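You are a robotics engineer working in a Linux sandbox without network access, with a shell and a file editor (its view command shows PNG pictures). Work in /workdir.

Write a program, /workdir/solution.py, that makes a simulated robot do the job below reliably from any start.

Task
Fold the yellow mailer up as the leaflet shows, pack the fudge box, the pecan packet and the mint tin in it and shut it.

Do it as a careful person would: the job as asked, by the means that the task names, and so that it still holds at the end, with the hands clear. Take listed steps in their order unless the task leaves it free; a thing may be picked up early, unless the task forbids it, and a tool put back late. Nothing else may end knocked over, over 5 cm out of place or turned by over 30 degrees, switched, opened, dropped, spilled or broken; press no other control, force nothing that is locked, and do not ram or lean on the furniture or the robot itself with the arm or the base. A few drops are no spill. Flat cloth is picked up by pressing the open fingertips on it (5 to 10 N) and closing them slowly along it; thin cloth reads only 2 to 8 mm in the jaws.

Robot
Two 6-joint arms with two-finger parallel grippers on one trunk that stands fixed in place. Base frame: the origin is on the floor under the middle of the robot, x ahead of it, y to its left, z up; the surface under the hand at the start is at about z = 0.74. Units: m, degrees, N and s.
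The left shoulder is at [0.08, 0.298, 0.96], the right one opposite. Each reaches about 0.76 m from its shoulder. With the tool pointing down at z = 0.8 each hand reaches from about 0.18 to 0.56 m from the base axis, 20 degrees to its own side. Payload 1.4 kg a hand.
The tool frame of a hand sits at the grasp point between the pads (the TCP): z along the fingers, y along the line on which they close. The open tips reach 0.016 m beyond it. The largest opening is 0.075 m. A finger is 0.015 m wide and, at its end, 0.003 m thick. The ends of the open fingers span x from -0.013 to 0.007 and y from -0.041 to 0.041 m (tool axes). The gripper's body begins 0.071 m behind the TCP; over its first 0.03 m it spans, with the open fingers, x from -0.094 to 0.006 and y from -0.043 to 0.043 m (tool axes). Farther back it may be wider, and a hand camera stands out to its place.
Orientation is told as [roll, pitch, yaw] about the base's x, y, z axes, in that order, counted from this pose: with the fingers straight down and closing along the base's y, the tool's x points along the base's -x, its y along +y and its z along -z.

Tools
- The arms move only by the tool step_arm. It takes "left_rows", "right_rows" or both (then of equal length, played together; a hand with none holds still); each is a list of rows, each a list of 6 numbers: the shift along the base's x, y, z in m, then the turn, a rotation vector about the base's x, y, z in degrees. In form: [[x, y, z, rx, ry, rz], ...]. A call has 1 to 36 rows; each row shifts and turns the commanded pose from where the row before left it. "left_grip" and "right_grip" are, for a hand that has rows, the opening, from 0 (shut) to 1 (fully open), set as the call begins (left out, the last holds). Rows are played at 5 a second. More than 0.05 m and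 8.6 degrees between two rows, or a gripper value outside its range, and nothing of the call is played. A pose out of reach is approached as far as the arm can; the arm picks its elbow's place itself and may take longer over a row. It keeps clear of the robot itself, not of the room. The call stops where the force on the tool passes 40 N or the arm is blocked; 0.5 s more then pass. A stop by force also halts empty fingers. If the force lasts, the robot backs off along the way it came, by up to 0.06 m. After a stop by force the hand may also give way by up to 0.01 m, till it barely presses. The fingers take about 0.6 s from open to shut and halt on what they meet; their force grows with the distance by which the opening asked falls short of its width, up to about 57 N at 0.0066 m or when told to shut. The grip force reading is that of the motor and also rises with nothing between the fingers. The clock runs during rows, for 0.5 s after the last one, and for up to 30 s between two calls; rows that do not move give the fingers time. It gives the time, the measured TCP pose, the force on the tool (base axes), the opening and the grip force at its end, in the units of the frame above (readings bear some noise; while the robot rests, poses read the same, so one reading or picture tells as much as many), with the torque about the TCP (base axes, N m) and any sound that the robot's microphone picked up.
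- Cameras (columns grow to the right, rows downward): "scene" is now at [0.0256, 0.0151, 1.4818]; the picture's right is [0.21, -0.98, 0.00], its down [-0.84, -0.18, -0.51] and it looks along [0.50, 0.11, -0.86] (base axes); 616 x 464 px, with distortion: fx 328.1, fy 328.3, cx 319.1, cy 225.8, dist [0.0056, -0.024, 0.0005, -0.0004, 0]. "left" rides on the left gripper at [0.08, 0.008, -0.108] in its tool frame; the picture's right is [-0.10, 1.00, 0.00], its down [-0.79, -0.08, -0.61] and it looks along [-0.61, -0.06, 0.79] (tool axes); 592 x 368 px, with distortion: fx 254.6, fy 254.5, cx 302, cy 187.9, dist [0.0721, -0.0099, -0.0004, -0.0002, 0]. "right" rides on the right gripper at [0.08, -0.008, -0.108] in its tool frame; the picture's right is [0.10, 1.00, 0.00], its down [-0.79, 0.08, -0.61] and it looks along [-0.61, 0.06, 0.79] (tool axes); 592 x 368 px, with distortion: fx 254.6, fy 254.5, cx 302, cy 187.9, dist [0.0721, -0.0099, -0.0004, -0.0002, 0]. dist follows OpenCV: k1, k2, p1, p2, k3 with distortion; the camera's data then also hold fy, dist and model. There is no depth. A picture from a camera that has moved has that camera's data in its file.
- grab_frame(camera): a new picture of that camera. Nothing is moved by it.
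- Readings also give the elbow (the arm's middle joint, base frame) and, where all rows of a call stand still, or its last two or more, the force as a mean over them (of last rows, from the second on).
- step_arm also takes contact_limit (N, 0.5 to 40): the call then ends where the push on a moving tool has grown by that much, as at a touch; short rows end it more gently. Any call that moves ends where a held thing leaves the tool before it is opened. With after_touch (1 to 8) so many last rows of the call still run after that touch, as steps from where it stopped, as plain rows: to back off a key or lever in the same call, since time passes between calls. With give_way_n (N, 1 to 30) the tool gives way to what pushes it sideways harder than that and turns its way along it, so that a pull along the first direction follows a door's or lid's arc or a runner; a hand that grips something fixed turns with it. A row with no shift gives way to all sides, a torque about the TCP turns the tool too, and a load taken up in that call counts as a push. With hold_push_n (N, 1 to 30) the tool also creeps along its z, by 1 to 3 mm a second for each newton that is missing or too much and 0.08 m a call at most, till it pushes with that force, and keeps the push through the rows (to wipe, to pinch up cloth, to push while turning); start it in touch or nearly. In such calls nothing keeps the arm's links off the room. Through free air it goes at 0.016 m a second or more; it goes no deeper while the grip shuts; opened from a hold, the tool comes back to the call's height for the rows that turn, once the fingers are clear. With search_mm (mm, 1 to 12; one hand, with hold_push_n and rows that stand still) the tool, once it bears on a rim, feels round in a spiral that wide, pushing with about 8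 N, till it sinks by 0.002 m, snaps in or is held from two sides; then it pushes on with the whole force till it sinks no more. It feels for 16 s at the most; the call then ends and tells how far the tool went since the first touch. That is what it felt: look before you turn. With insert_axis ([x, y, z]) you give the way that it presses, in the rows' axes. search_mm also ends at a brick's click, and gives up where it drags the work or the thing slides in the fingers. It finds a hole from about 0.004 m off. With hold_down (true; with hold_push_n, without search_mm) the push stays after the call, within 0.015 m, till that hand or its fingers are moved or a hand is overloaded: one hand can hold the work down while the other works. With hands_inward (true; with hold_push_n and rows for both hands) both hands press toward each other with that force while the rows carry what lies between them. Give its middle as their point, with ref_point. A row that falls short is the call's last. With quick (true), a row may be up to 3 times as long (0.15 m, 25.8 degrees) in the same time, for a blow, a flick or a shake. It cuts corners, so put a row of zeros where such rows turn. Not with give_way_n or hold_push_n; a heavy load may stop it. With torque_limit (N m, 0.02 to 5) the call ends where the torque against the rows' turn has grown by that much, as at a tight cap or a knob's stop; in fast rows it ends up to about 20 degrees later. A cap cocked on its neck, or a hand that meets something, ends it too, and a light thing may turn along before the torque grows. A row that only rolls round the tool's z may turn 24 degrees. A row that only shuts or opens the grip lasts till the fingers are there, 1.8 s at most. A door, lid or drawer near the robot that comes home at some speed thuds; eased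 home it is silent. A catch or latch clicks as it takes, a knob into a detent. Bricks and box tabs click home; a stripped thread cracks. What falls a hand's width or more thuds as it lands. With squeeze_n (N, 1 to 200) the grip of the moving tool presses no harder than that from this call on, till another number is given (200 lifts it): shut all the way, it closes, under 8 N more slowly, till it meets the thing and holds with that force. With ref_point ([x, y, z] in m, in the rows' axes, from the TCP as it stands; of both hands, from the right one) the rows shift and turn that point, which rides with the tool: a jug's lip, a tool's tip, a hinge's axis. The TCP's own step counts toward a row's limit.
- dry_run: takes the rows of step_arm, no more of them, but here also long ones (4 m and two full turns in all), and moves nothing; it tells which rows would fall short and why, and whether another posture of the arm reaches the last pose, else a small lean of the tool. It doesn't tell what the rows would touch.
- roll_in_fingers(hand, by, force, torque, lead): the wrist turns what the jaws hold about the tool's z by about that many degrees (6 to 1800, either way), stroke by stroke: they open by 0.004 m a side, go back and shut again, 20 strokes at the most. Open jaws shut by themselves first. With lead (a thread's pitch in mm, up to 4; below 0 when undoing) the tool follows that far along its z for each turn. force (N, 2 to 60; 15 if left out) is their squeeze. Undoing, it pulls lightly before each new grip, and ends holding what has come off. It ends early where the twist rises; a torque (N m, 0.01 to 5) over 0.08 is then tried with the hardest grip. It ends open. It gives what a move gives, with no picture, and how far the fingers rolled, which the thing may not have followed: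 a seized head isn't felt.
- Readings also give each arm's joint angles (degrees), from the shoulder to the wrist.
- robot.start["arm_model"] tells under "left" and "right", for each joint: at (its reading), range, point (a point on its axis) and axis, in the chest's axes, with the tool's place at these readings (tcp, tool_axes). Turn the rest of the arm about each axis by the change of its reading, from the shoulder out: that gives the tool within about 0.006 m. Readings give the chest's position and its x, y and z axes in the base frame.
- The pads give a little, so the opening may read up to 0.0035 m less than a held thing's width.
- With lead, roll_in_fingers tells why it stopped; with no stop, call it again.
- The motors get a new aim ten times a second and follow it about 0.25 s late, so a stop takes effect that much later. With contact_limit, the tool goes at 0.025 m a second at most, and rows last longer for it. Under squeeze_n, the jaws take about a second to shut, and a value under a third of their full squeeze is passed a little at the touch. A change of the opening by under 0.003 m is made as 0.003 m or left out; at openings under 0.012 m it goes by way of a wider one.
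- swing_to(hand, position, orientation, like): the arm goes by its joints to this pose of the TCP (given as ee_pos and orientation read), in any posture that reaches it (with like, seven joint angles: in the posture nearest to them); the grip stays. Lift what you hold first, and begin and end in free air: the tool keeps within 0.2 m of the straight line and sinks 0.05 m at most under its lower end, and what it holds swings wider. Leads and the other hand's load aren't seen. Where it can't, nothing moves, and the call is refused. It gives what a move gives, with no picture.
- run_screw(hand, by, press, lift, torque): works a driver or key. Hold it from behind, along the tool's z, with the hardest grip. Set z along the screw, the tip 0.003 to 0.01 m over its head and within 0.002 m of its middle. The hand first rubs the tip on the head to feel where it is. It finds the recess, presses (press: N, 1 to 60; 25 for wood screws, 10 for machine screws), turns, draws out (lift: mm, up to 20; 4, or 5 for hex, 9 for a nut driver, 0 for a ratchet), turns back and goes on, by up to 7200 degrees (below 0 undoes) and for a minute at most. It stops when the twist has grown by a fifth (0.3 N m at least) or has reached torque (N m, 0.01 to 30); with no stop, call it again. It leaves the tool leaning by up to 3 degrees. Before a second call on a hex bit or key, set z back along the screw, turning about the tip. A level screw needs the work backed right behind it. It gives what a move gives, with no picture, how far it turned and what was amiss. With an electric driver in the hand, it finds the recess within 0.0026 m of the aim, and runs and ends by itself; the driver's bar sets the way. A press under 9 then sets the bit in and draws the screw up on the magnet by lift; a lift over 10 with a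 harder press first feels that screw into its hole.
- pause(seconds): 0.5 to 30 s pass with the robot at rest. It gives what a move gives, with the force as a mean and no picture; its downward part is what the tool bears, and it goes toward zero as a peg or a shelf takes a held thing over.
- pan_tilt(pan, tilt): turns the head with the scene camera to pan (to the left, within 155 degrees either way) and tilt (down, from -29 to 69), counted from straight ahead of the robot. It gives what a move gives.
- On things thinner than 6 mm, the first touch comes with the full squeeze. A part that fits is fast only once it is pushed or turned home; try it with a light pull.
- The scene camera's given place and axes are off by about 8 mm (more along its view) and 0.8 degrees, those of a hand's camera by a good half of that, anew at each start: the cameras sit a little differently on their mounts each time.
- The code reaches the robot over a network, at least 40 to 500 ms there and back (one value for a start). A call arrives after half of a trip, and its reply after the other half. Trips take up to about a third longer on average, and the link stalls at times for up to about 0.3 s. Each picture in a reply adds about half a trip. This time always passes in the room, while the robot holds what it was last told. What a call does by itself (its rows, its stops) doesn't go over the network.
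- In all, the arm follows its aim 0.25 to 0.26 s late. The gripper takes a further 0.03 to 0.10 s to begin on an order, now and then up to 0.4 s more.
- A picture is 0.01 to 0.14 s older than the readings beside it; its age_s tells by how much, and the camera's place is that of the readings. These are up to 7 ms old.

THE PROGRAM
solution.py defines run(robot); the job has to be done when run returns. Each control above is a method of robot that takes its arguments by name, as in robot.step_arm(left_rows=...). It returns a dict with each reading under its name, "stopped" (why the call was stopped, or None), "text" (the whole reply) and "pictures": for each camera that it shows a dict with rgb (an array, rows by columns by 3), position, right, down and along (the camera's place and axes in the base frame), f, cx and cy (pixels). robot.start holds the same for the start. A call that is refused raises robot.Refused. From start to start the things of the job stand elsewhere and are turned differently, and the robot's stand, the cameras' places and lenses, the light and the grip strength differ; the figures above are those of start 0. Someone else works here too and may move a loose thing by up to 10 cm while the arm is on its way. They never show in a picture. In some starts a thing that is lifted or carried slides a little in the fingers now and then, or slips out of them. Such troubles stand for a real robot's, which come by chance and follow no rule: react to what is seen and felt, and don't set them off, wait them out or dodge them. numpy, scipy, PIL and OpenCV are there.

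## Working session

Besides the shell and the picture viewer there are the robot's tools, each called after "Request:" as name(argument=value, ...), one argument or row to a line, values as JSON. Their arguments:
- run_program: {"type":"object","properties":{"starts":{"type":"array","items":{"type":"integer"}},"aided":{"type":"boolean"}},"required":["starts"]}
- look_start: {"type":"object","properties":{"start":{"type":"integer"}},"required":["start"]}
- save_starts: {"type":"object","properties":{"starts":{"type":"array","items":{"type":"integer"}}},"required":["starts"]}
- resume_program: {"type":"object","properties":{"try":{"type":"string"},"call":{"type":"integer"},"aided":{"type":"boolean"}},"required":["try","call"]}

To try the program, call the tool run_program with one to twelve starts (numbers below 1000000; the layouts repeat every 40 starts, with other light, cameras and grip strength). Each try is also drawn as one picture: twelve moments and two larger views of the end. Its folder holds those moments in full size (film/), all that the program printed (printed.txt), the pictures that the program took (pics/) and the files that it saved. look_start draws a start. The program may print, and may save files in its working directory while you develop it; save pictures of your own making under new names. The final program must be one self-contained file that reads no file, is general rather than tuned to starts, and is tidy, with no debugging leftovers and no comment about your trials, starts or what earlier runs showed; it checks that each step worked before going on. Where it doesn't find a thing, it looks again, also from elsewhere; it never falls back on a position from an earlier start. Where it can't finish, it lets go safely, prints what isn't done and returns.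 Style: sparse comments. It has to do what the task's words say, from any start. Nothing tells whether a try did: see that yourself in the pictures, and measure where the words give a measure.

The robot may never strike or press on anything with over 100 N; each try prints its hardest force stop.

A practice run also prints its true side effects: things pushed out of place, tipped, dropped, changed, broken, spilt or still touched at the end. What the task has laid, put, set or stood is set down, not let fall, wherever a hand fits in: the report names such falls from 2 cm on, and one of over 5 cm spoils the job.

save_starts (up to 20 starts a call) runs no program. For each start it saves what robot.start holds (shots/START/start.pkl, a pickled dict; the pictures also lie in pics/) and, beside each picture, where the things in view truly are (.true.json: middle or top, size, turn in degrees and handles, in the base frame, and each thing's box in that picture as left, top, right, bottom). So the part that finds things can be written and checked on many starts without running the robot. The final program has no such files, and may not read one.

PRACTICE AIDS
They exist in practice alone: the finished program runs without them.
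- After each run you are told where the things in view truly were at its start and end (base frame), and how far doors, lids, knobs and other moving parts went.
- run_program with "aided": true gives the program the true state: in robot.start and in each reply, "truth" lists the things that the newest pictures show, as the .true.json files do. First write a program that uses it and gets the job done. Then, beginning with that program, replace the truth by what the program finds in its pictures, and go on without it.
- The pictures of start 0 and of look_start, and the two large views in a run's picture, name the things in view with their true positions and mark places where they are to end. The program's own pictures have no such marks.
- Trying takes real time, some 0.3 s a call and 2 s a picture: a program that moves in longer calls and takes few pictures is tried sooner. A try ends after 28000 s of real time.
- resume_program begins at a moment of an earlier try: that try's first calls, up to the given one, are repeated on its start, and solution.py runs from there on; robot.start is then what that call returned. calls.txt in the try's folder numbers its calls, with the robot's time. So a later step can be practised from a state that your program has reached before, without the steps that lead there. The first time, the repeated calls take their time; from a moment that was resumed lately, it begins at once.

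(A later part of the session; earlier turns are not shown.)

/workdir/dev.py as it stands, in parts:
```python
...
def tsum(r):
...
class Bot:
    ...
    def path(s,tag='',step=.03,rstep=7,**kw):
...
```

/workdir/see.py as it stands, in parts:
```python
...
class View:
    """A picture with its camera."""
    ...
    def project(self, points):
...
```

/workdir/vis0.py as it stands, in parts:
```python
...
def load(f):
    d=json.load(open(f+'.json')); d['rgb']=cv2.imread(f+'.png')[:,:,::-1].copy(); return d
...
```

View /workdir/runs/084_start0/film.png

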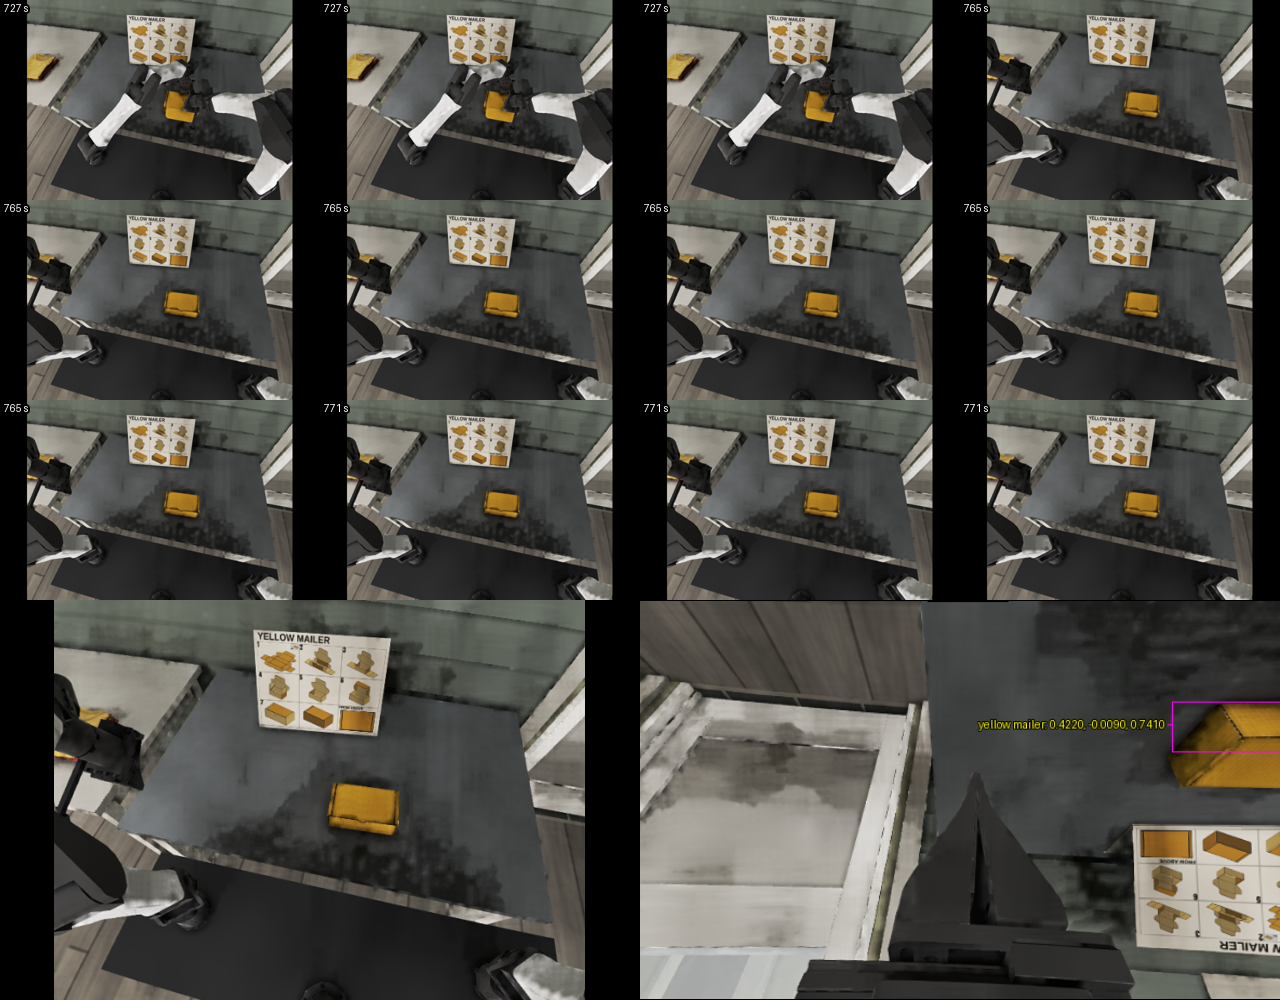

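```bash
cd /workdir; cat runs/067_start0/solution.py; cat runs/073_start0/solution.py | tail -22; cat tmp/items.py; cat geo.py
```

```text
import sys; sys.path.insert(0,'/workdir')
from dbg import *
from steps import *
ITEMS={'fudge box':(.085,.048,.018),'pecan packet':(.075,.05,.017),'mint tin':(.07,.044,.017)}
def grasp(c,yaw,lean):
    a=slope(0,yaw)
    return c+(.003+.0065*abs(sin(lean)))*Z-a*.005*np.tan(np.radians(lean)),hand_axes(Z*cos(lean)+a*sin(lean),a)
FK={'fudge box':(np.array([.3,.4,TABLE]),22),'pecan packet':(np.array([.55,.33,TABLE]),74),'mint tin':(np.array([.4,-.37,TABLE]),0)}
class B(Dbg,Job):
    def find(s,name):
        s.call('grab_frame',camera='scene')
        for t in s.reply.get('truth',[]):
            if t['name']==name and not s.fake:
                print(name,t['centre'],t['yaw'],t['tilt'])
                return s.gauge[0]+s.gauge[1]@np.r_[t['centre'][:2],TABLE],t['yaw']
        return FK[name]
    def pick(s,h,c,yaw,lean):
        tip,R=grasp(c,yaw,lean)
        s.hover(h,tip,R,.075,-.08*R[:,2]); s.move(h,(None,),hold=1); s.look(h)
        s.move(h,(tip,R),step=.02,hold=1); s.say('down',h)
        s.move(h,(None,),grip=0,squeeze_n=15,hold=6); s.say('grip',h)
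        s.move(h,(tip+.035*Z,),step=.02)
    def pack(s,name,floor):
        c,yaw=s.find(name); h=LEFT if c[1]>0 else RIGHT; size=ITEMS[name]; arm=s.arm[h]
        best=max((arm.margin([grasp(c,a,33)]),a) for a in (yaw,yaw+180)); print(best)
        if best[0]<5:
            best=max((arm.margin([grasp(c,a,0)]),a) for a in (yaw,yaw+180)); print(best)
            s.pick(h,c,best[1],0)
            tip,R=grasp(np.array([.45,-SIGN[h]*.42,TABLE]),180,0)
            s.play({h:s.glide(h,tip+.03*Z,R)}); s.move(h,(tip,),(None,None,-2*Z),step=.01,hold=1)
            s.move(h,(None,None,0*Z),grip=1,squeeze_n=200,hold=3); s.move(h,(tip+.08*Z,)); s.away(h)
            FK[name]=np.array([.45,-SIGN[h]*.42,TABLE]),0
            c,yaw=s.find(name)
            best=max((arm.margin([grasp(c,a,33)]),a) for a in (yaw,yaw+180)); print(best)
        s.pick(h,c,best[1],33)
        at=lambda x,y,z: grasp(s.point(h,x,y,z),s.yaw()-90,33)
        s.play({h:s.glide(h,*at(240,-20,35))})
        s.move(h,at(170,-20,40),at(150,-20,85),at(20,-20,85),at(0,-5,85),step=.03)
        s.move(h,at(0,4,80),step=.01,hold=1); s.say('over',h); s.look(h)
        s.move(h,at(0,4,floor+10),at(0,4,floor-2),(None,None,-2*Z),step=.01,hold=1); s.say('set',h)
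        s.move(h,(*at(0,4,floor),0*Z),grip=(size[1]+.016)/.075,squeeze_n=200,hold=3); s.say('open',h)
        s.move(h,at(0,0,floor+30),at(0,-20,90),at(160,-30,110),step=.025)
        s.away(h); s.find(name); s.locate(); s.say('packed')
def run(robot):
    b=B(robot); b.dinit(('065',246))
    b.pack('fudge box',2.7); b.pack('pecan packet',20.7); b.pack('mint tin',37.7)
        tip,R=s.arm[h].place(); tip=tip-.035*R[:,2]
        s.move(h,(tip,),(tip+s.vector(h,.06,.005,.01),),(s.point(h,200,-50,150),s.axes(h,45,-50)),step=.02)
    def tuck(s):
        L0=61
        def pusher(lid,flap,f=1):
            p,n=lid_spot('flap',0,42,lid,flap)
            return (*s.placed((p,hand_axes(slope(np.interp(flap,[0,80],[52,41]),-68),X))),s.R@(f*(n*np.interp(flap,[0,20,80,100,110],[1.5,3.5,5.5,5.5,4.8])+Z*np.interp(flap,[80,90,110],[0,1.2,.3]))))
        a=s.placed((MM*np.array([22,86,3]),hand_axes(slope(66,180),-X))); b=pusher(L0,0,0); n=s.R@lid_spot('lid',0,0,L0)[1]
        print(s.arm[LEFT].margin([a]))
        s.hover(LEFT,*a,0,s.vector(LEFT,.03,.01,.1)); s.move(LEFT,(a[0]+s.vector(LEFT,.005,.005,.015),a[1]),a,(None,None,-12*Z),step=.015,hold=1); s.say('planted',LEFT)
        s.hover(RIGHT,*b[:2],0,-.025*n); s.move(RIGHT,b,step=.01)
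        for st in (((L0,0),(86,0)),((86,0),(86,41),(84,61)),((84,61),(80,77)),((80,77),(70,93)),((70,93),(60,103)),((60,103),(53,108)),((53,108),(65,108))):
            s.move(RIGHT,*[pusher(l,f) for l,f in between(st,(3,6))],hold=1); s.say('push',*HANDS)
        p,R,_=pusher(65,100); s.move(RIGHT,(p,None,0*Z),(p+s.vector(RIGHT,0,-.02,.01),)); s.say('out',RIGHT)
        p=s.point(RIGHT,5,-38,68)
        s.move(RIGHT,(s.point(RIGHT,5,-70,135),),(p+.065*Z,s.axes(RIGHT,60,-60,(1,0,0))),step=.02); s.say('over',RIGHT)
        s.move(RIGHT,(p+.003*Z,),(None,None,-8*Z),step=.008,hold=2); s.say('shut',RIGHT)
        s.lift(RIGHT,.01*Z,.06*Z); s.say('lifted',RIGHT); s.lift(LEFT,s.vector(LEFT,.03,.01,.1))
        s.away(); s.locate(); s.call('pause',seconds=5); s.say('end')
def run(robot):
    b=B(robot); b.dinit(('070',337))
    b.tuck()
import sys; sys.path.insert(0,'/workdir')
from dbg import *
from steps import *
import json
def grasp(c,yaw,lean,cam):
    a=cam*slope(0,yaw); back=Z*cos(lean)+a*sin(lean)
    return np.array([c[0],c[1],TABLE+.004+.0065*abs(sin(lean))])-a*.005*np.tan(np.radians(lean)),hand_axes(back,a)
for s in range(40):
    st=pickle.load(open(f'shots/{s}/start.pkl','rb')); A={h:Arm(st,h) for h in HANDS}
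    T={}
    for f in glob.glob(f'shots/{s}/pics/*.true.json'):
        for t in json.load(open(f))['things']: T[t['name']]=t
    o=f'{s:2d} '
    for n in ('fudge box','pecan packet','mint tin'):
        if n not in T: o+=' | ?'; continue
        t=T[n]; h=LEFT if t['centre'][1]>0 else RIGHT
        best=None
        for lean in (0,10,20,-15,30,40,-30,50,60):
            for cam in (1,-1):
                p,R=grasp(t['centre'],t['yaw'],lean,cam)
                m=A[h].margin([(p,R),(p-.06*R[:,2],R)])
                if m>4 and best is None: best=(lean,int(m))
        c=np.array(t['centre'])
        o+=f" | {c[0]:.2f},{c[1]:.2f} d{np.hypot(c[0]-.38,c[1]):.2f} {best}"
    print(o, [T[n]['size'] for n in ('fudge box','pecan packet','mint tin') if n in T] if s<2 else '')
import numpy as np, pickle, cv2
from kin import *
from model import PAN, frames
TIP=np.array([-0.002,0,0.016])
def sdf(P,tip,R,w=0):
    t=(P-tip)@R+TIP; x,y,u=t[...,0],np.abs(t[...,1]),.016-t[...,2]
    xs=-np.interp(u,[0,.055,.072],[.010,.055,.105]); th=np.interp(u,[0,.03,.05,.075,.095],[.002,.0095,.018,.035,.04])
    m=np.maximum
    f=m(m(m(x-.004,(xs-x)*.78),m((y-w/2-th)*.93,w/2-y)),m(-u,u-.095))
    b=m(m(m(x-.006,-.1-x),y-.048),m(.085-u,u-.125))
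    c=m(np.hypot(x+.044,y)-.035,m(.11-u,u-.24))
    cam=np.sqrt((x-.083)**2+y**2+(u-.128)**2)-.022
    st=m(np.hypot(y,u-.128)-.006,m(-x,x-.083))
    return np.minimum.reduce([f,b,c,cam,st])
def cloud(w=0):
    g=np.stack(np.meshgrid(np.arange(-.11,.11,.004),np.arange(-.084,.085,.004),np.arange(-.228,.017,.004),indexing='ij'),-1).reshape(-1,3)
    d=sdf(g,TIP,np.eye(3),w); return g[(d<=0.0005)&(d>-.004)]-TIP
_C={}
def pts(tip,R,w=0):
    if w not in _C: _C[w]=cloud(w)
    return tip+_C[w]@R.T
def _grid(poly):
    lo,hi=poly.min(0),poly.max(0); o=[]
    for x in np.arange(lo[0]+.001,hi[0],.004):
        for y in np.arange(lo[1]+.001,hi[1],.004):
            if cv2.pointPolygonTest((poly*1e3).astype(np.float32),(x*1e3,y*1e3),False)>=0: o.append((x,y,0))
    for a,b in zip(poly,np.roll(poly,-1,0)):
        n=int(np.linalg.norm(b-a)/.002)+1; o+=[(*(a+(b-a)*k/n),0) for k in range(n)]
    return np.array(o)
G={n:_grid(p['poly']) for n,p in PAN.items()}
def clear(ang,tip,R,w=0,names=None):
    F=frames(ang,t=np.array([0,0,.00135])); return {n:sdf(G[n]@F[n][0].T+F[n][1],tip,R,w).min()*1e3-1.35 for n in names or PAN}
def hand(el,az,c=(0,-1,0),s=1):
    e,a=np.radians([el,az]); m=np.array([s,1,1]); z=-np.array([np.cos(e)*np.cos(a),np.cos(e)*np.sin(a),np.sin(e)])*m
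    x=np.array(c,float)*m; x-=z*(x@z); x/=np.linalg.norm(x); return np.array([x,np.cross(z,x),z]).T
st=pickle.load(open('/workdir/shots/0/start.pkl','rb')); KK={1:Kin(st,'right'),-1:Kin(st,'left')}
RM=np.array([[0,1,0],[-1,0,0],[0,0,1.]])
def reach(tip,R,s=1,M=(.38,0,.74)):
    K=KK[s]; Rb=RM@R; p=RM@tip+M-Rb@TIP; best=None
    for q0 in (np.radians([0,40,80,40,90,0]),np.radians([-s*10,40,60,40,90+s*40,0]),np.radians([-s*10,40,60,40,90-s*40,0])):
        q,e=K.ik(p,Rb,q0)
        if e<1e-4: return np.degrees(np.minimum(q-K.lim[:,0],K.lim[:,1]-q).min()),np.degrees(q).round()
    return -99,None
```

```bash
cd /workdir; cat > tmp/data.py <<'E'
import sys; sys.path.insert(0,'/workdir')
from dbg import *
from steps import *
def samples(pattern='0[3-9]*'):
    out=[]
    for d in sorted(glob.glob(f'/workdir/runs/{pattern}')):
        fs=sorted(glob.glob(d+'/p*_scene.pkl'))
        if not fs or not os.path.exists(d+'/log.pkl'): continue
        f=open(d+'/log.pkl','rb'); L=[]
        while True:
            try: L.append(pickle.load(f))
            except Exception: break
        for p in fs:
            n=int(os.path.basename(p)[1:4]); e=[e for e in L if e['n']==n and e['name']=='grab_frame']
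            if e: out.append((p,e[0]['d']))
    return out
if __name__=='__main__':
    from dev import tsum
    for p,d in samples(): print(p[14:],tsum(d['reply'])[:170])
E
python3 tmp/data.py | cut -c1-190; cat mont.py | head -30
```

```text
037_start0/p044_scene.pkl M[0.391, 0.072, 0.742] y-87 t0 B=2 lbe=92 
039_start0/p048_scene.pkl M[0.367, -0.079, 0.742] y-104 t0 B=138 lfe=1 lbe=-2 rbe=-4 lt=1 lw=-21 
039_start0/p053_scene.pkl M[0.395, -0.057, 0.741] y-78 t0 B=68 lfe=1 lbe=14 lt=1 L=-1 lw=-8 
042_start0/p026_scene.pkl M[0.4, 0.108, 0.741] y-89 t0 
042_start0/p040_scene.pkl M[0.399, 0.108, 0.742] y-89 t0 F=19 
042_start0/p050_scene.pkl M[0.396, -0.081, 0.742] y120 t0 lbe=1 lw=1 
042_start0/p060_scene.pkl M[0.41, 0.043, 0.742] y115 t0 F=72 rfe=-1 rbe=1 lw=1 
042_start0/p069_scene.pkl M[0.381, 0.053, 0.742] y-127 t0 F=73 lfe=-1 
042_start0/p083_scene.pkl M[0.379, 0.051, 0.742] y-127 t0 F=72 lfe=-1 
042_start0/p090_scene.pkl M[0.423, 0.01, 0.742] y-106 t0 F=70 B=76 rfe=-1 lbe=-1 rbe=-15 rt=1 rw=1 
042_start0/p092_scene.pkl M[0.427, 0.019, 0.742] y-114 t0 F=70 B=72 rfe=-1 lbe=-1 rbe=-8 rt=1 rw=1 
042_start0/p108_scene.pkl M[0.427, 0.021, 0.742] y-113 t0 F=70 B=72 lfe=-1 rfe=-1 rbe=-7 li=16 rt=1 rw=1 
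043_start0/p090_scene.pkl M[0.423, 0.01, 0.742] y-106 t0 F=70 B=76 rfe=-1 lbe=-1 rbe=-15 rt=1 rw=1 
043_start0/p092_scene.pkl M[0.41, 0.002, 0.743] y-104 t1 F=70 B=78 rfe=-1 lbe=-1 rbe=-25 rt=1 rw=1 
043_start0/p094_scene.pkl M[0.41, 0.004, 0.744] y-103 t1 F=70 B=84 rfe=-1 lbe=-1 rbe=-29 rt=1 rw=1 
043_start0/p096_scene.pkl M[0.409, 0.005, 0.745] y-103 t2 F=70 B=90 rfe=-1 lbe=-1 rbe=-35 rt=1 rw=1 
043_start0/p099_scene.pkl M[0.412, 0.002, 0.742] y-102 t1 F=70 B=92 rfe=-1 lbe=-1 rbe=-38 rt=1 rw=1 
043_start0/p124_scene.pkl M[0.413, -0.016, 0.742] y-112 t0 F=70 B=84 lfe=-1 rbe=-50 lt=-2 li=5 rt=1 L=2 rw=6 
044_start0/p094_scene.pkl M[0.423, 0.01, 0.741] y-106 t0 F=71 lfe=-1 rt=1 
044_start0/p100_scene.pkl M[0.396, -0.012, 0.742] y-91 t0 F=87 B=64 lfe=-1 rfe=-1 rbe=-3 rt=1 rw=1 
044_start0/p116_scene.pkl M[0.395, -0.012, 0.742] y-91 t0 F=87 B=64 lfe=-1 rfe=-1 rbe=-3 lt=-1 li=14 rt=1 
044_start0/p122_scene.pkl M[0.393, -0.012, 0.741] y-90 t0 F=87 B=58 lfe=-1 rfe=-1 lbe=73 rbe=-3 lt=-1 li=14 lw=1 
044_start0/p128_scene.pkl M[0.394, -0.014, 0.741] y-91 t0 F=87 B=58 lfe=79 rfe=-1 lbe=73 rbe=-3 lt=-1 li=14 lw=1 
045_start0/p141_scene.pkl M[0.357, -0.056, 0.743] y173 t1 F=84 B=1 
045_start0/p146_scene.pkl M[0.357, -0.056, 0.743] y173 t1 F=84 B=1 
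046_start0/p141_scene.pkl M[0.393, -0.017, 0.741] y-91 t0 F=88 B=60 lfe=90 rfe=-1 lbe=90 rbe=-3 lo=90.0 lt=33 li=124.0 
046_start0/p146_scene.pkl M[0.393, -0.016, 0.742] y-91 t0 F=88 B=60 lfe=84 rfe=-1 lbe=73 rbe=-3 lo=51 lt=14 li=72.1 
047_start0/p133_scene.pkl M[0.394, -0.014, 0.741] y-91 t0 F=73 B=58 lfe=79 rfe=-1 lbe=73 lt=-1 li=14 lw=1 
047_start0/p139_scene.pkl M[0.393, -0.011, 0.742] y-92 t0 F=87 B=58 lfe=79 rfe=-1 lbe=73 lt=-1 li=14 lw=1 
047_start0/p151_scene.pkl M[0.392, -0.01, 0.742] y-92 t0 F=87 B=58 lfe=79 rfe=-1 lbe=73 lt=-1 li=14 ri=16 
047_start0/p157_scene.pkl M[0.391, -0.01, 0.742] y-92 t0 F=87 B=55 lfe=79 rfe=-1 lbe=73 rbe=76 lt=-1 ri=16 rw=1 
047_start0/p163_scene.pkl M[0.393, -0.007, 0.741] y-91 t0 F=87 B=55 lfe=79 rfe=76 lbe=73 rbe=76 lt=-1 li=14 rt=-1 ri=15 
047_start0/p173_scene.pkl M[0.392, -0.007, 0.741] y-91 t0 F=76 B=55 lfe=79 rfe=89 lbe=73 rbe=89 lt=-1 ro=89.3 rt=11 ri=117.4 
047_start0/p187_scene.pkl M[0.395, -0.014, 0.741] y-90 t0 F=75 B=91 lfe=73 rfe=88 lbe=55 rbe=89 lt=-1 ro=85.2 rt=-5 ri=122.5 lw=1 
048_start0/p127_scene.pkl M[0.394, -0.013, 0.742] y-91 t0 F=87 B=64 lfe=-1 rfe=-1 rbe=-3 lt=12 li=16 
048_start0/p134_scene.pkl M[0.394, -0.013, 0.742] y-91 t0 F=87 B=64 lfe=-1 rfe=-1 rbe=-3 lw=1 
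049_start0/p127_scene.pkl M[0.394, -0.013, 0.742] y-91 t0 F=87 B=64 lfe=-1 rfe=-1 rbe=-3 lt=12 li=16 
049_start0/p134_scene.pkl M[0.394, -0.013, 0.742] y-91 t0 F=87 B=64 lfe=-1 rfe=-1 rbe=-3 lw=1 
050_start0/p130_scene.pkl M[0.394, -0.013, 0.742] y-91 t0 F=87 B=64 lfe=-1 rfe=-1 rbe=-3 lt=26 li=17 
050_start0/p137_scene.pkl M[0.394, -0.013, 0.742] y-91 t0 F=87 B=64 lfe=-1 rfe=-1 rbe=-3 lt=26 li=17 lw=1 
051_start0/p026_scene.pkl M[0.4, 0.108, 0.741] y-89 t0 
051_start0/p038_scene.pkl M[0.396, 0.108, 0.742] y-90 t0 li=19 
051_start0/p041_scene.pkl M[0.396, 0.109, 0.741] y-91 t0 li=19 
052_start0/p045_scene.pkl M[0.391, 0.051, 0.741] y-86 t0 li=19 
053_start0/p045_scene.pkl M[0.391, 0.051, 0.741] y-86 t0 li=19 
053_start0/p056_scene.pkl M[0.391, 0.051, 0.741] y-86 t0 lo=103.2 li=20 
053_start0/p062_scene.pkl M[0.391, 0.051, 0.741] y-86 t0 lo=94.0 lt=1 li=20 
054_start0/p075_scene.pkl M[0.395, -0.009, 0.742] y-92 t0 F=88 lfe=-1 rfe=-1 lbe=1 rbe=1 rw=1 
054_start0/p087_scene.pkl M[0.395, -0.009, 0.742] y-92 t0 F=88 lfe=-1 rfe=-1 rbe=1 lt=-1 li=16 
054_start0/p093_scene.pkl M[0.395, -0.009, 0.742] y-92 t0 F=88 lfe=76 rfe=-1 lbe=1 rbe=1 lt=-2 li=14 
054_start0/p104_scene.pkl M[0.395, -0.008, 0.742] y-91 t0 F=88 lfe=90 rfe=-1 lbe=1 lo=90.5 lt=54 li=124.8 
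054_start0/p110_scene.pkl M[0.395, -0.008, 0.742] y-91 t0 F=88 lfe=85 rfe=-1 rbe=1 lo=51 lt=30 li=76.7 
055_start0/p172_scene.pkl M[0.395, -0.005, 0.741] y-91 t0 F=86 B=56 lfe=79 rfe=90 lbe=73 rbe=90 lt=-1 li=14 ro=90.4 lw=1 rw=1 
055_start0/p181_scene.pkl M[0.394, -0.003, 0.741] y-90 t0 F=86 B=89 lfe=79 rfe=90 lbe=73 rbe=90 lt=-1 li=14 ro=90.4 lw=1 rw=1 
055_start0/p191_scene.pkl M[0.395, -0.002, 0.741] y-90 t0 F=86 B=80 lfe=90 rfe=90 lbe=90 rbe=90 lo=90.0 lt=67.1 li=112.8 ro=90.4 
055_start0/p195_scene.pkl M[0.395, -0.001, 0.741] y-90 t0 F=86 B=80 lfe=83 rfe=90 rbe=90 lo=50 lt=37 li=59 ro=90.4 ri=1 
056_start0/p199_scene.pkl M[0.395, -0.002, 0.741] y-90 t0 F=86 B=81 lfe=90 rfe=90 lbe=90 rbe=90 lo=90.3 ro=90.4 ri=1 
056_start0/p203_scene.pkl M[0.395, -0.001, 0.741] y-90 t0 F=86 B=81 lfe=84 rfe=90 rbe=90 lo=51 lt=36 li=69.5 ro=90.4 ri=1 
057_start0/p177_scene.pkl M[0.395, -0.005, 0.741] y-91 t0 F=86 B=56 rfe=90 rbe=90 lo=42 lt=1 li=17 ro=90.4 rt=1 ri=1 rw=1 
057_start0/p187_scene.pkl M[0.395, -0.003, 0.741] y-90 t0 F=86 B=88 lfe=81 rfe=90 rbe=90 lt=1 li=17 ro=90.4 ri=1 rw=1 
057_start0/p200_scene.pkl M[0.396, -0.003, 0.741] y-90 t0 F=86 B=88 lfe=90 rfe=90 lbe=90 rbe=91 lo=90.4 ro=90.4 ri=1 
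057_start0/p205_scene.pkl M[0.396, -0.001, 0.742] y-90 t0 F=86 B=88 lfe=84 rfe=90 rbe=91 lo=51 lt=56 li=49 ro=90.4 ri=1 
059_start0/p200_scene.pkl M[0.396, -0.003, 0.742] y-91 t1 F=86 B=88 lfe=90 rfe=90 rbe=91 lo=90.4 lt=68.9 li=111.1 ro=90.4 rt=1 ri=1 
059_start0/p204_scene.pkl M[0.396, -0.001, 0.741] y-91 t0 F=86 B=88 lfe=84 rfe=90 rbe=91 lo=51 lt=53 li=62.9 ro=90.4 ri=1 
060_start0/p208_scene.pkl M[0.396, -0.002, 0.741] y-90 t0 F=86 B=87 lfe=90 rfe=90 rbe=91 lo=89.7 lt=75.6 li=103.6 ro=90.4 ri=1 
061_start0/p218_scene.pkl M[0.396, -0.002, 0.741] y-90 t0 F=86 B=87 lfe=89 rfe=90 lbe=89 lo=89.5 lt=88.6 li=90.7 ro=90.4 ri=1 L=-2 
062_start0/p227_scene.pkl M[0.397, -0.001, 0.742] y-90 t0 F=87 B=87 lfe=90 lbe=90 lo=89.6 lt=88.8 li=91.6 rt=1 ri=14 
063_start0/p241_scene.pkl M[0.398, 0.001, 0.742] y-89 t0 F=87 B=88 lfe=90 rfe=90 lbe=90 lo=89.7 lt=89.1 li=91.3 ro=89.9 rt=69.4 ri=109.2 
063_start0/p249_scene.pkl M[0.399, 0.001, 0.741] y-89 t0 F=88 lfe=90 lt=88.0 
065_start0/p246_scene.pkl M[0.398, 0.001, 0.741] y-90 t0 F=89 lfe=90 lt=87.9 
066_start0/p247_scene.pkl M[0.398, 0.001, 0.741] y-90 t0 F=89 lfe=90 lt=87.9 
066_start0/p260_scene.pkl M[0.412, -0.004, 0.741] y-85 t0 lt=87.8 
066_start0/p261_scene.pkl M[0.412, -0.004, 0.741] y-85 t0 lt=87.8 
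066_start0/p262_scene.pkl M[0.412, -0.004, 0.741] y-85 t0 lt=87.8 
066_start0/p275_scene.pkl M[0.3, -0.093, 0.741] y-56 t0 F=89 rfe=90 ro=89.6 rt=87.3 ri=92.1 L=1 
066_start0/p276_scene.pkl M[0.3, -0.093, 0.741] y-56 t0 F=89 rfe=90 ro=89.6 rt=87.3 ri=92.1 L=1 
066_start0/p277_scene.pkl M[0.3, -0.093, 0.741] y-56 t0 F=89 rfe=90 ro=89.6 rt=87.3 ri=92.1 L=1 
066_start0/p290_scene.pkl M[0.302, -0.085, 0.741] y-54 t0 F=89 ro=89.6 rt=87.3 ri=92.1 lw=1 T=4 
066_start0/p291_scene.pkl M[0.302, -0.085, 0.741] y-54 t0 F=89 ro=89.6 rt=87.3 ri=92.1 lw=1 T=4 
067_start0/p247_scene.pkl M[0.398, 0.001, 0.741] y-90 t0 lt=87.9 
067_start0/p259_scene.pkl M[0.398, 0.001, 0.741] y-90 t0 lt=87.9 
067_start0/p274_scene.pkl M[0.399, 0.001, 0.741] y-90 t0 F=89 lfe=90 lt=87.9 
067_start0/p275_scene.pkl M[0.399, 0.001, 0.741] y-90 t0 F=89 lfe=90 lt=87.9 
067_start0/p276_scene.pkl M[0.399, 0.001, 0.741] y-90 t0 F=89 lfe=90 lt=87.9 
067_start0/p291_scene.pkl M[0.399, 0.001, 0.741] y-90 t0 F=89 lfe=90 lt=87.9 
067_start0/p292_scene.pkl M[0.399, 0.001, 0.741] y-90 t0 F=89 lfe=90 lt=87.9 
067_start0/p293_scene.pkl M[0.399, 0.001, 0.741] y-90 t0 F=89 lfe=90 lt=87.9 
067_start0/p308_scene.pkl M[0.399, 0.001, 0.741] y-90 t0 F=89 lfe=90 lt=87.9 
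067_start0/p309_scene.pkl M[0.399, 0.001, 0.741] y-90 t0 F=89 lfe=90 lt=87.9 
069_start0/p320_scene.pkl M[0.422, -0.009, 0.741] y-91 t0 
069_start0/p331_scene.pkl M[0.421, -0.003, 0.741] y-87 t0 lw=61 
070_start0/p337_scene.pkl M[0.419, -0.008, 0.741] y-89 t0 
072_start0/p352_scene.pkl M[0.434, -0.006, 0.741] y-85 t0 
074_start0/p357_scene.pkl M[0.422, -0.008, 0.741] y-88 t0 
076_start0/p371_scene.pkl M[0.423, -0.011, 0.741] y-82 t0 
077_start0/p370_scene.pkl M[0.502, 0.018, 0.741] y-73 t0 
079_start0/p372_scene.pkl M[0.416, 0.0, 0.741] y-93 t0 lt=86.6 
080_start0/p372_scene.pkl M[0.423, -0.005, 0.741] y-68 t0 lt=86.6 
081_start0/p373_scene.pkl M[0.46, 0.0, 0.741] y-77 t0 
082_start0/p374_scene.pkl M[0.468, -0.004, 0.741] y-76 t0 
083_start0/p370_scene.pkl M[0.434, -0.021, 0.741] y-72 t0 lw=53 
084_start0/p371_scene.pkl M[0.422, -0.009, 0.741] y-87 t0 
import sys,glob
from PIL import Image,ImageDraw
# usage: mont.py out cols scale files...
out,cols,sc=sys.argv[1],int(sys.argv[2]),float(sys.argv[3])
fs=sys.argv[4:]
ims=[]
for f in fs:
    m=Image.open(f).convert('RGB')
    if f.endswith('left.png') or f.endswith('right.png'): m=m.rotate(180)
    m=m.resize((int(m.width*sc),int(m.height*sc)),Image.LANCZOS)
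    ImageDraw.Draw(m).text((3,3),f.split('/')[-1],fill=(0,255,0)); ims.append(m)
w=max(m.width for m in ims);h=max(m.height for m in ims)
W=Image.new('RGB',(w*cols,h*((len(ims)+cols-1)//cols)))
for i,m in enumerate(ims): W.paste(m,((i%cols)*w,(i//cols)*h))
W.save(out)
```

```bash
cd /workdir; cat > tmp/crops.py <<'E'
import sys,pickle,cv2,numpy as np
sys.path.insert(0,'/workdir')
from see import *
def crop(f,sc=2.2,half=(115,100)):
    p=pickle.load(open(f,'rb')); v=View(p); c=v.project(np.array([.44,0,.78])).astype(int)
    im=p['rgb'][max(0,c[1]-half[1]):c[1]+half[1],c[0]-half[0]:c[0]+half[0]]
    im=cv2.resize(im,(int(2*half[0]*sc),int(2*half[1]*sc)),interpolation=cv2.INTER_CUBIC)[...,::-1].copy()
    cv2.putText(im,f[-28:],(3,14),0,.5,(0,255,0)); return im
if __name__=='__main__':
    ims=[crop(f'/workdir/runs/{a.split("/")[0]}_start0/p{int(a.split("/")[1]):03d}_scene.pkl') for a in sys.argv[1:]]
    while len(ims)%3: ims.append(0*ims[0])
    cv2.imwrite('/workdir/tmp/c.png',np.vstack([np.hstack(ims[i:i+3]) for i in range(0,len(ims),3)]))
E
python3 tmp/crops.py 042/40 042/60 042/90 044/100 047/163 057/177 062/227 067/309 070/337
```

```text
(no output)
```

View /workdir/tmp/c.png

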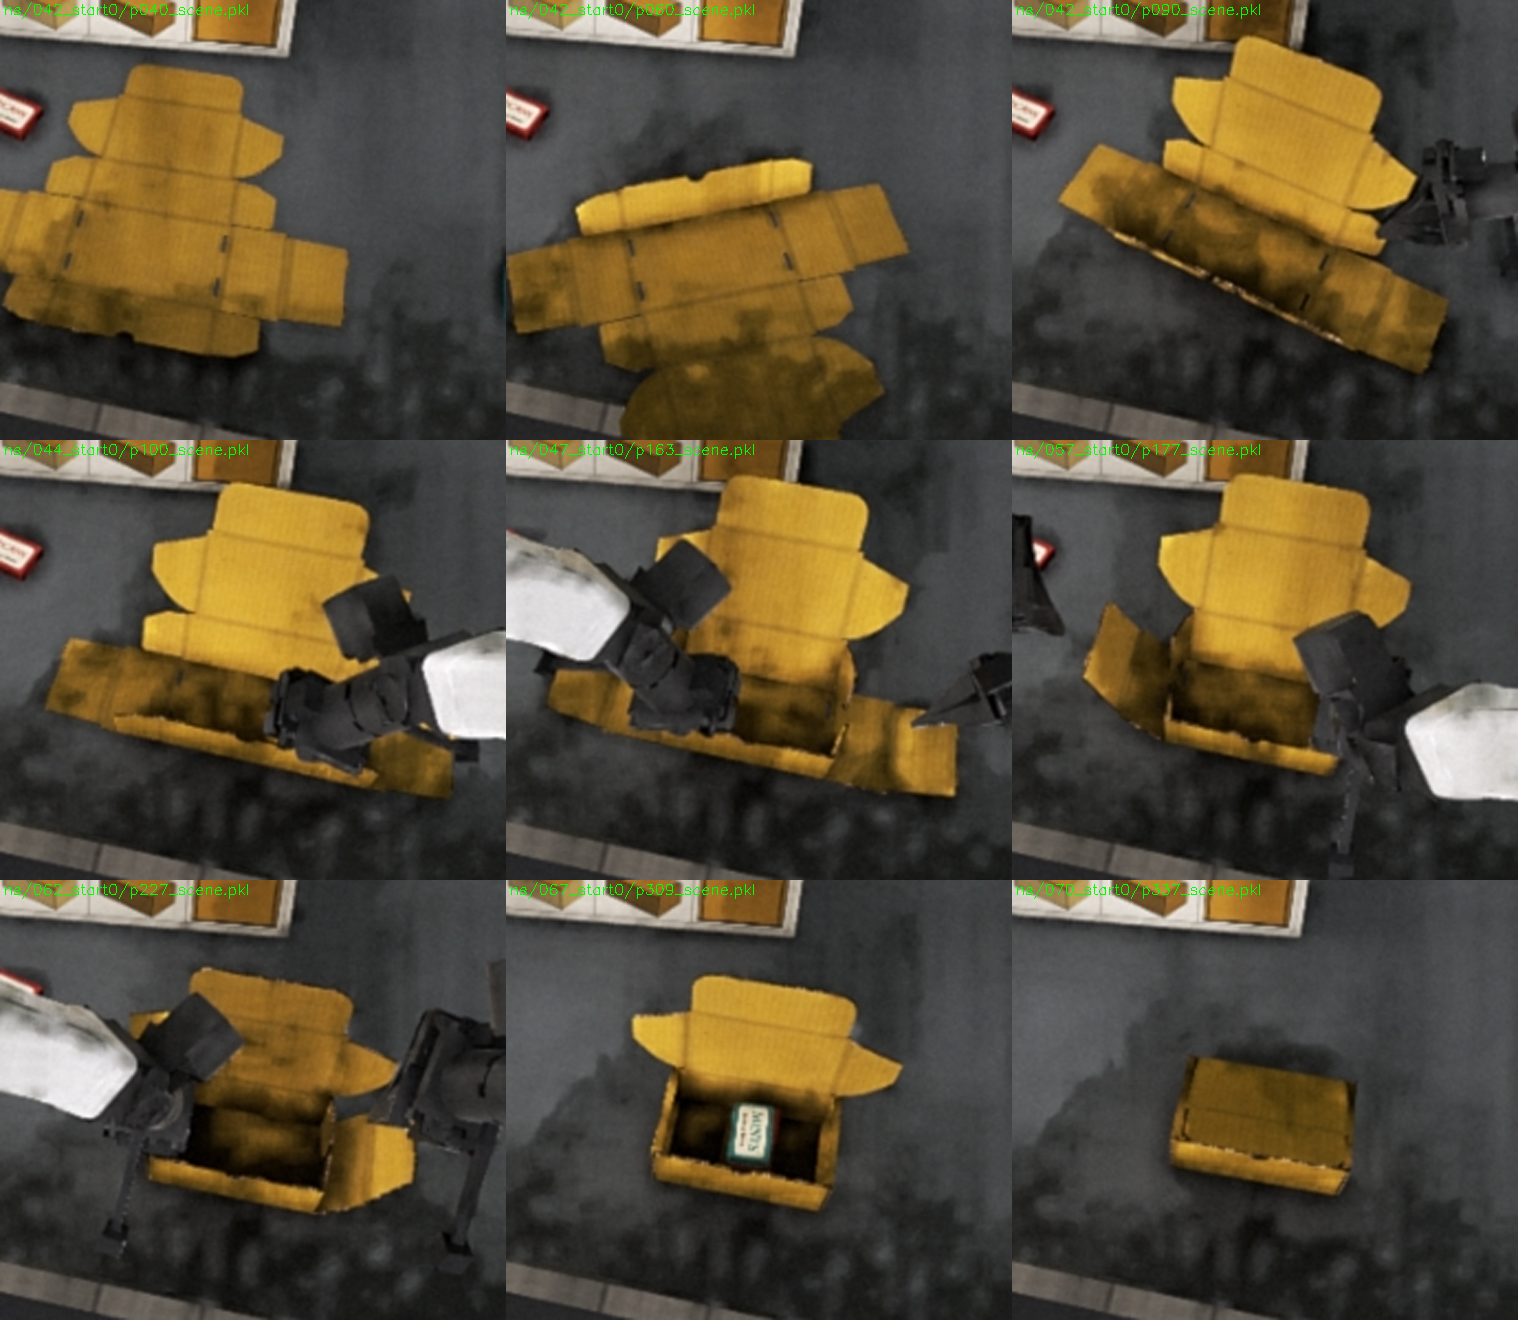

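```bash
cd /workdir; ls shots/1/pics; python3 mont.py tmp/c.png 5 0.5 $(for i in $(seq 0 19); do ls shots/$i/pics/*scene.png; done);  python3 mont.py tmp/c2.png 5 0.5 $(for i in $(seq 20 39); do ls shots/$i/pics/*scene.png; done)
```

```text
000_left.json
000_left.png
000_left.true.json
000_right.json
000_right.png
000_right.true.json
000_scene.json
000_scene.png
000_scene.true.json
```

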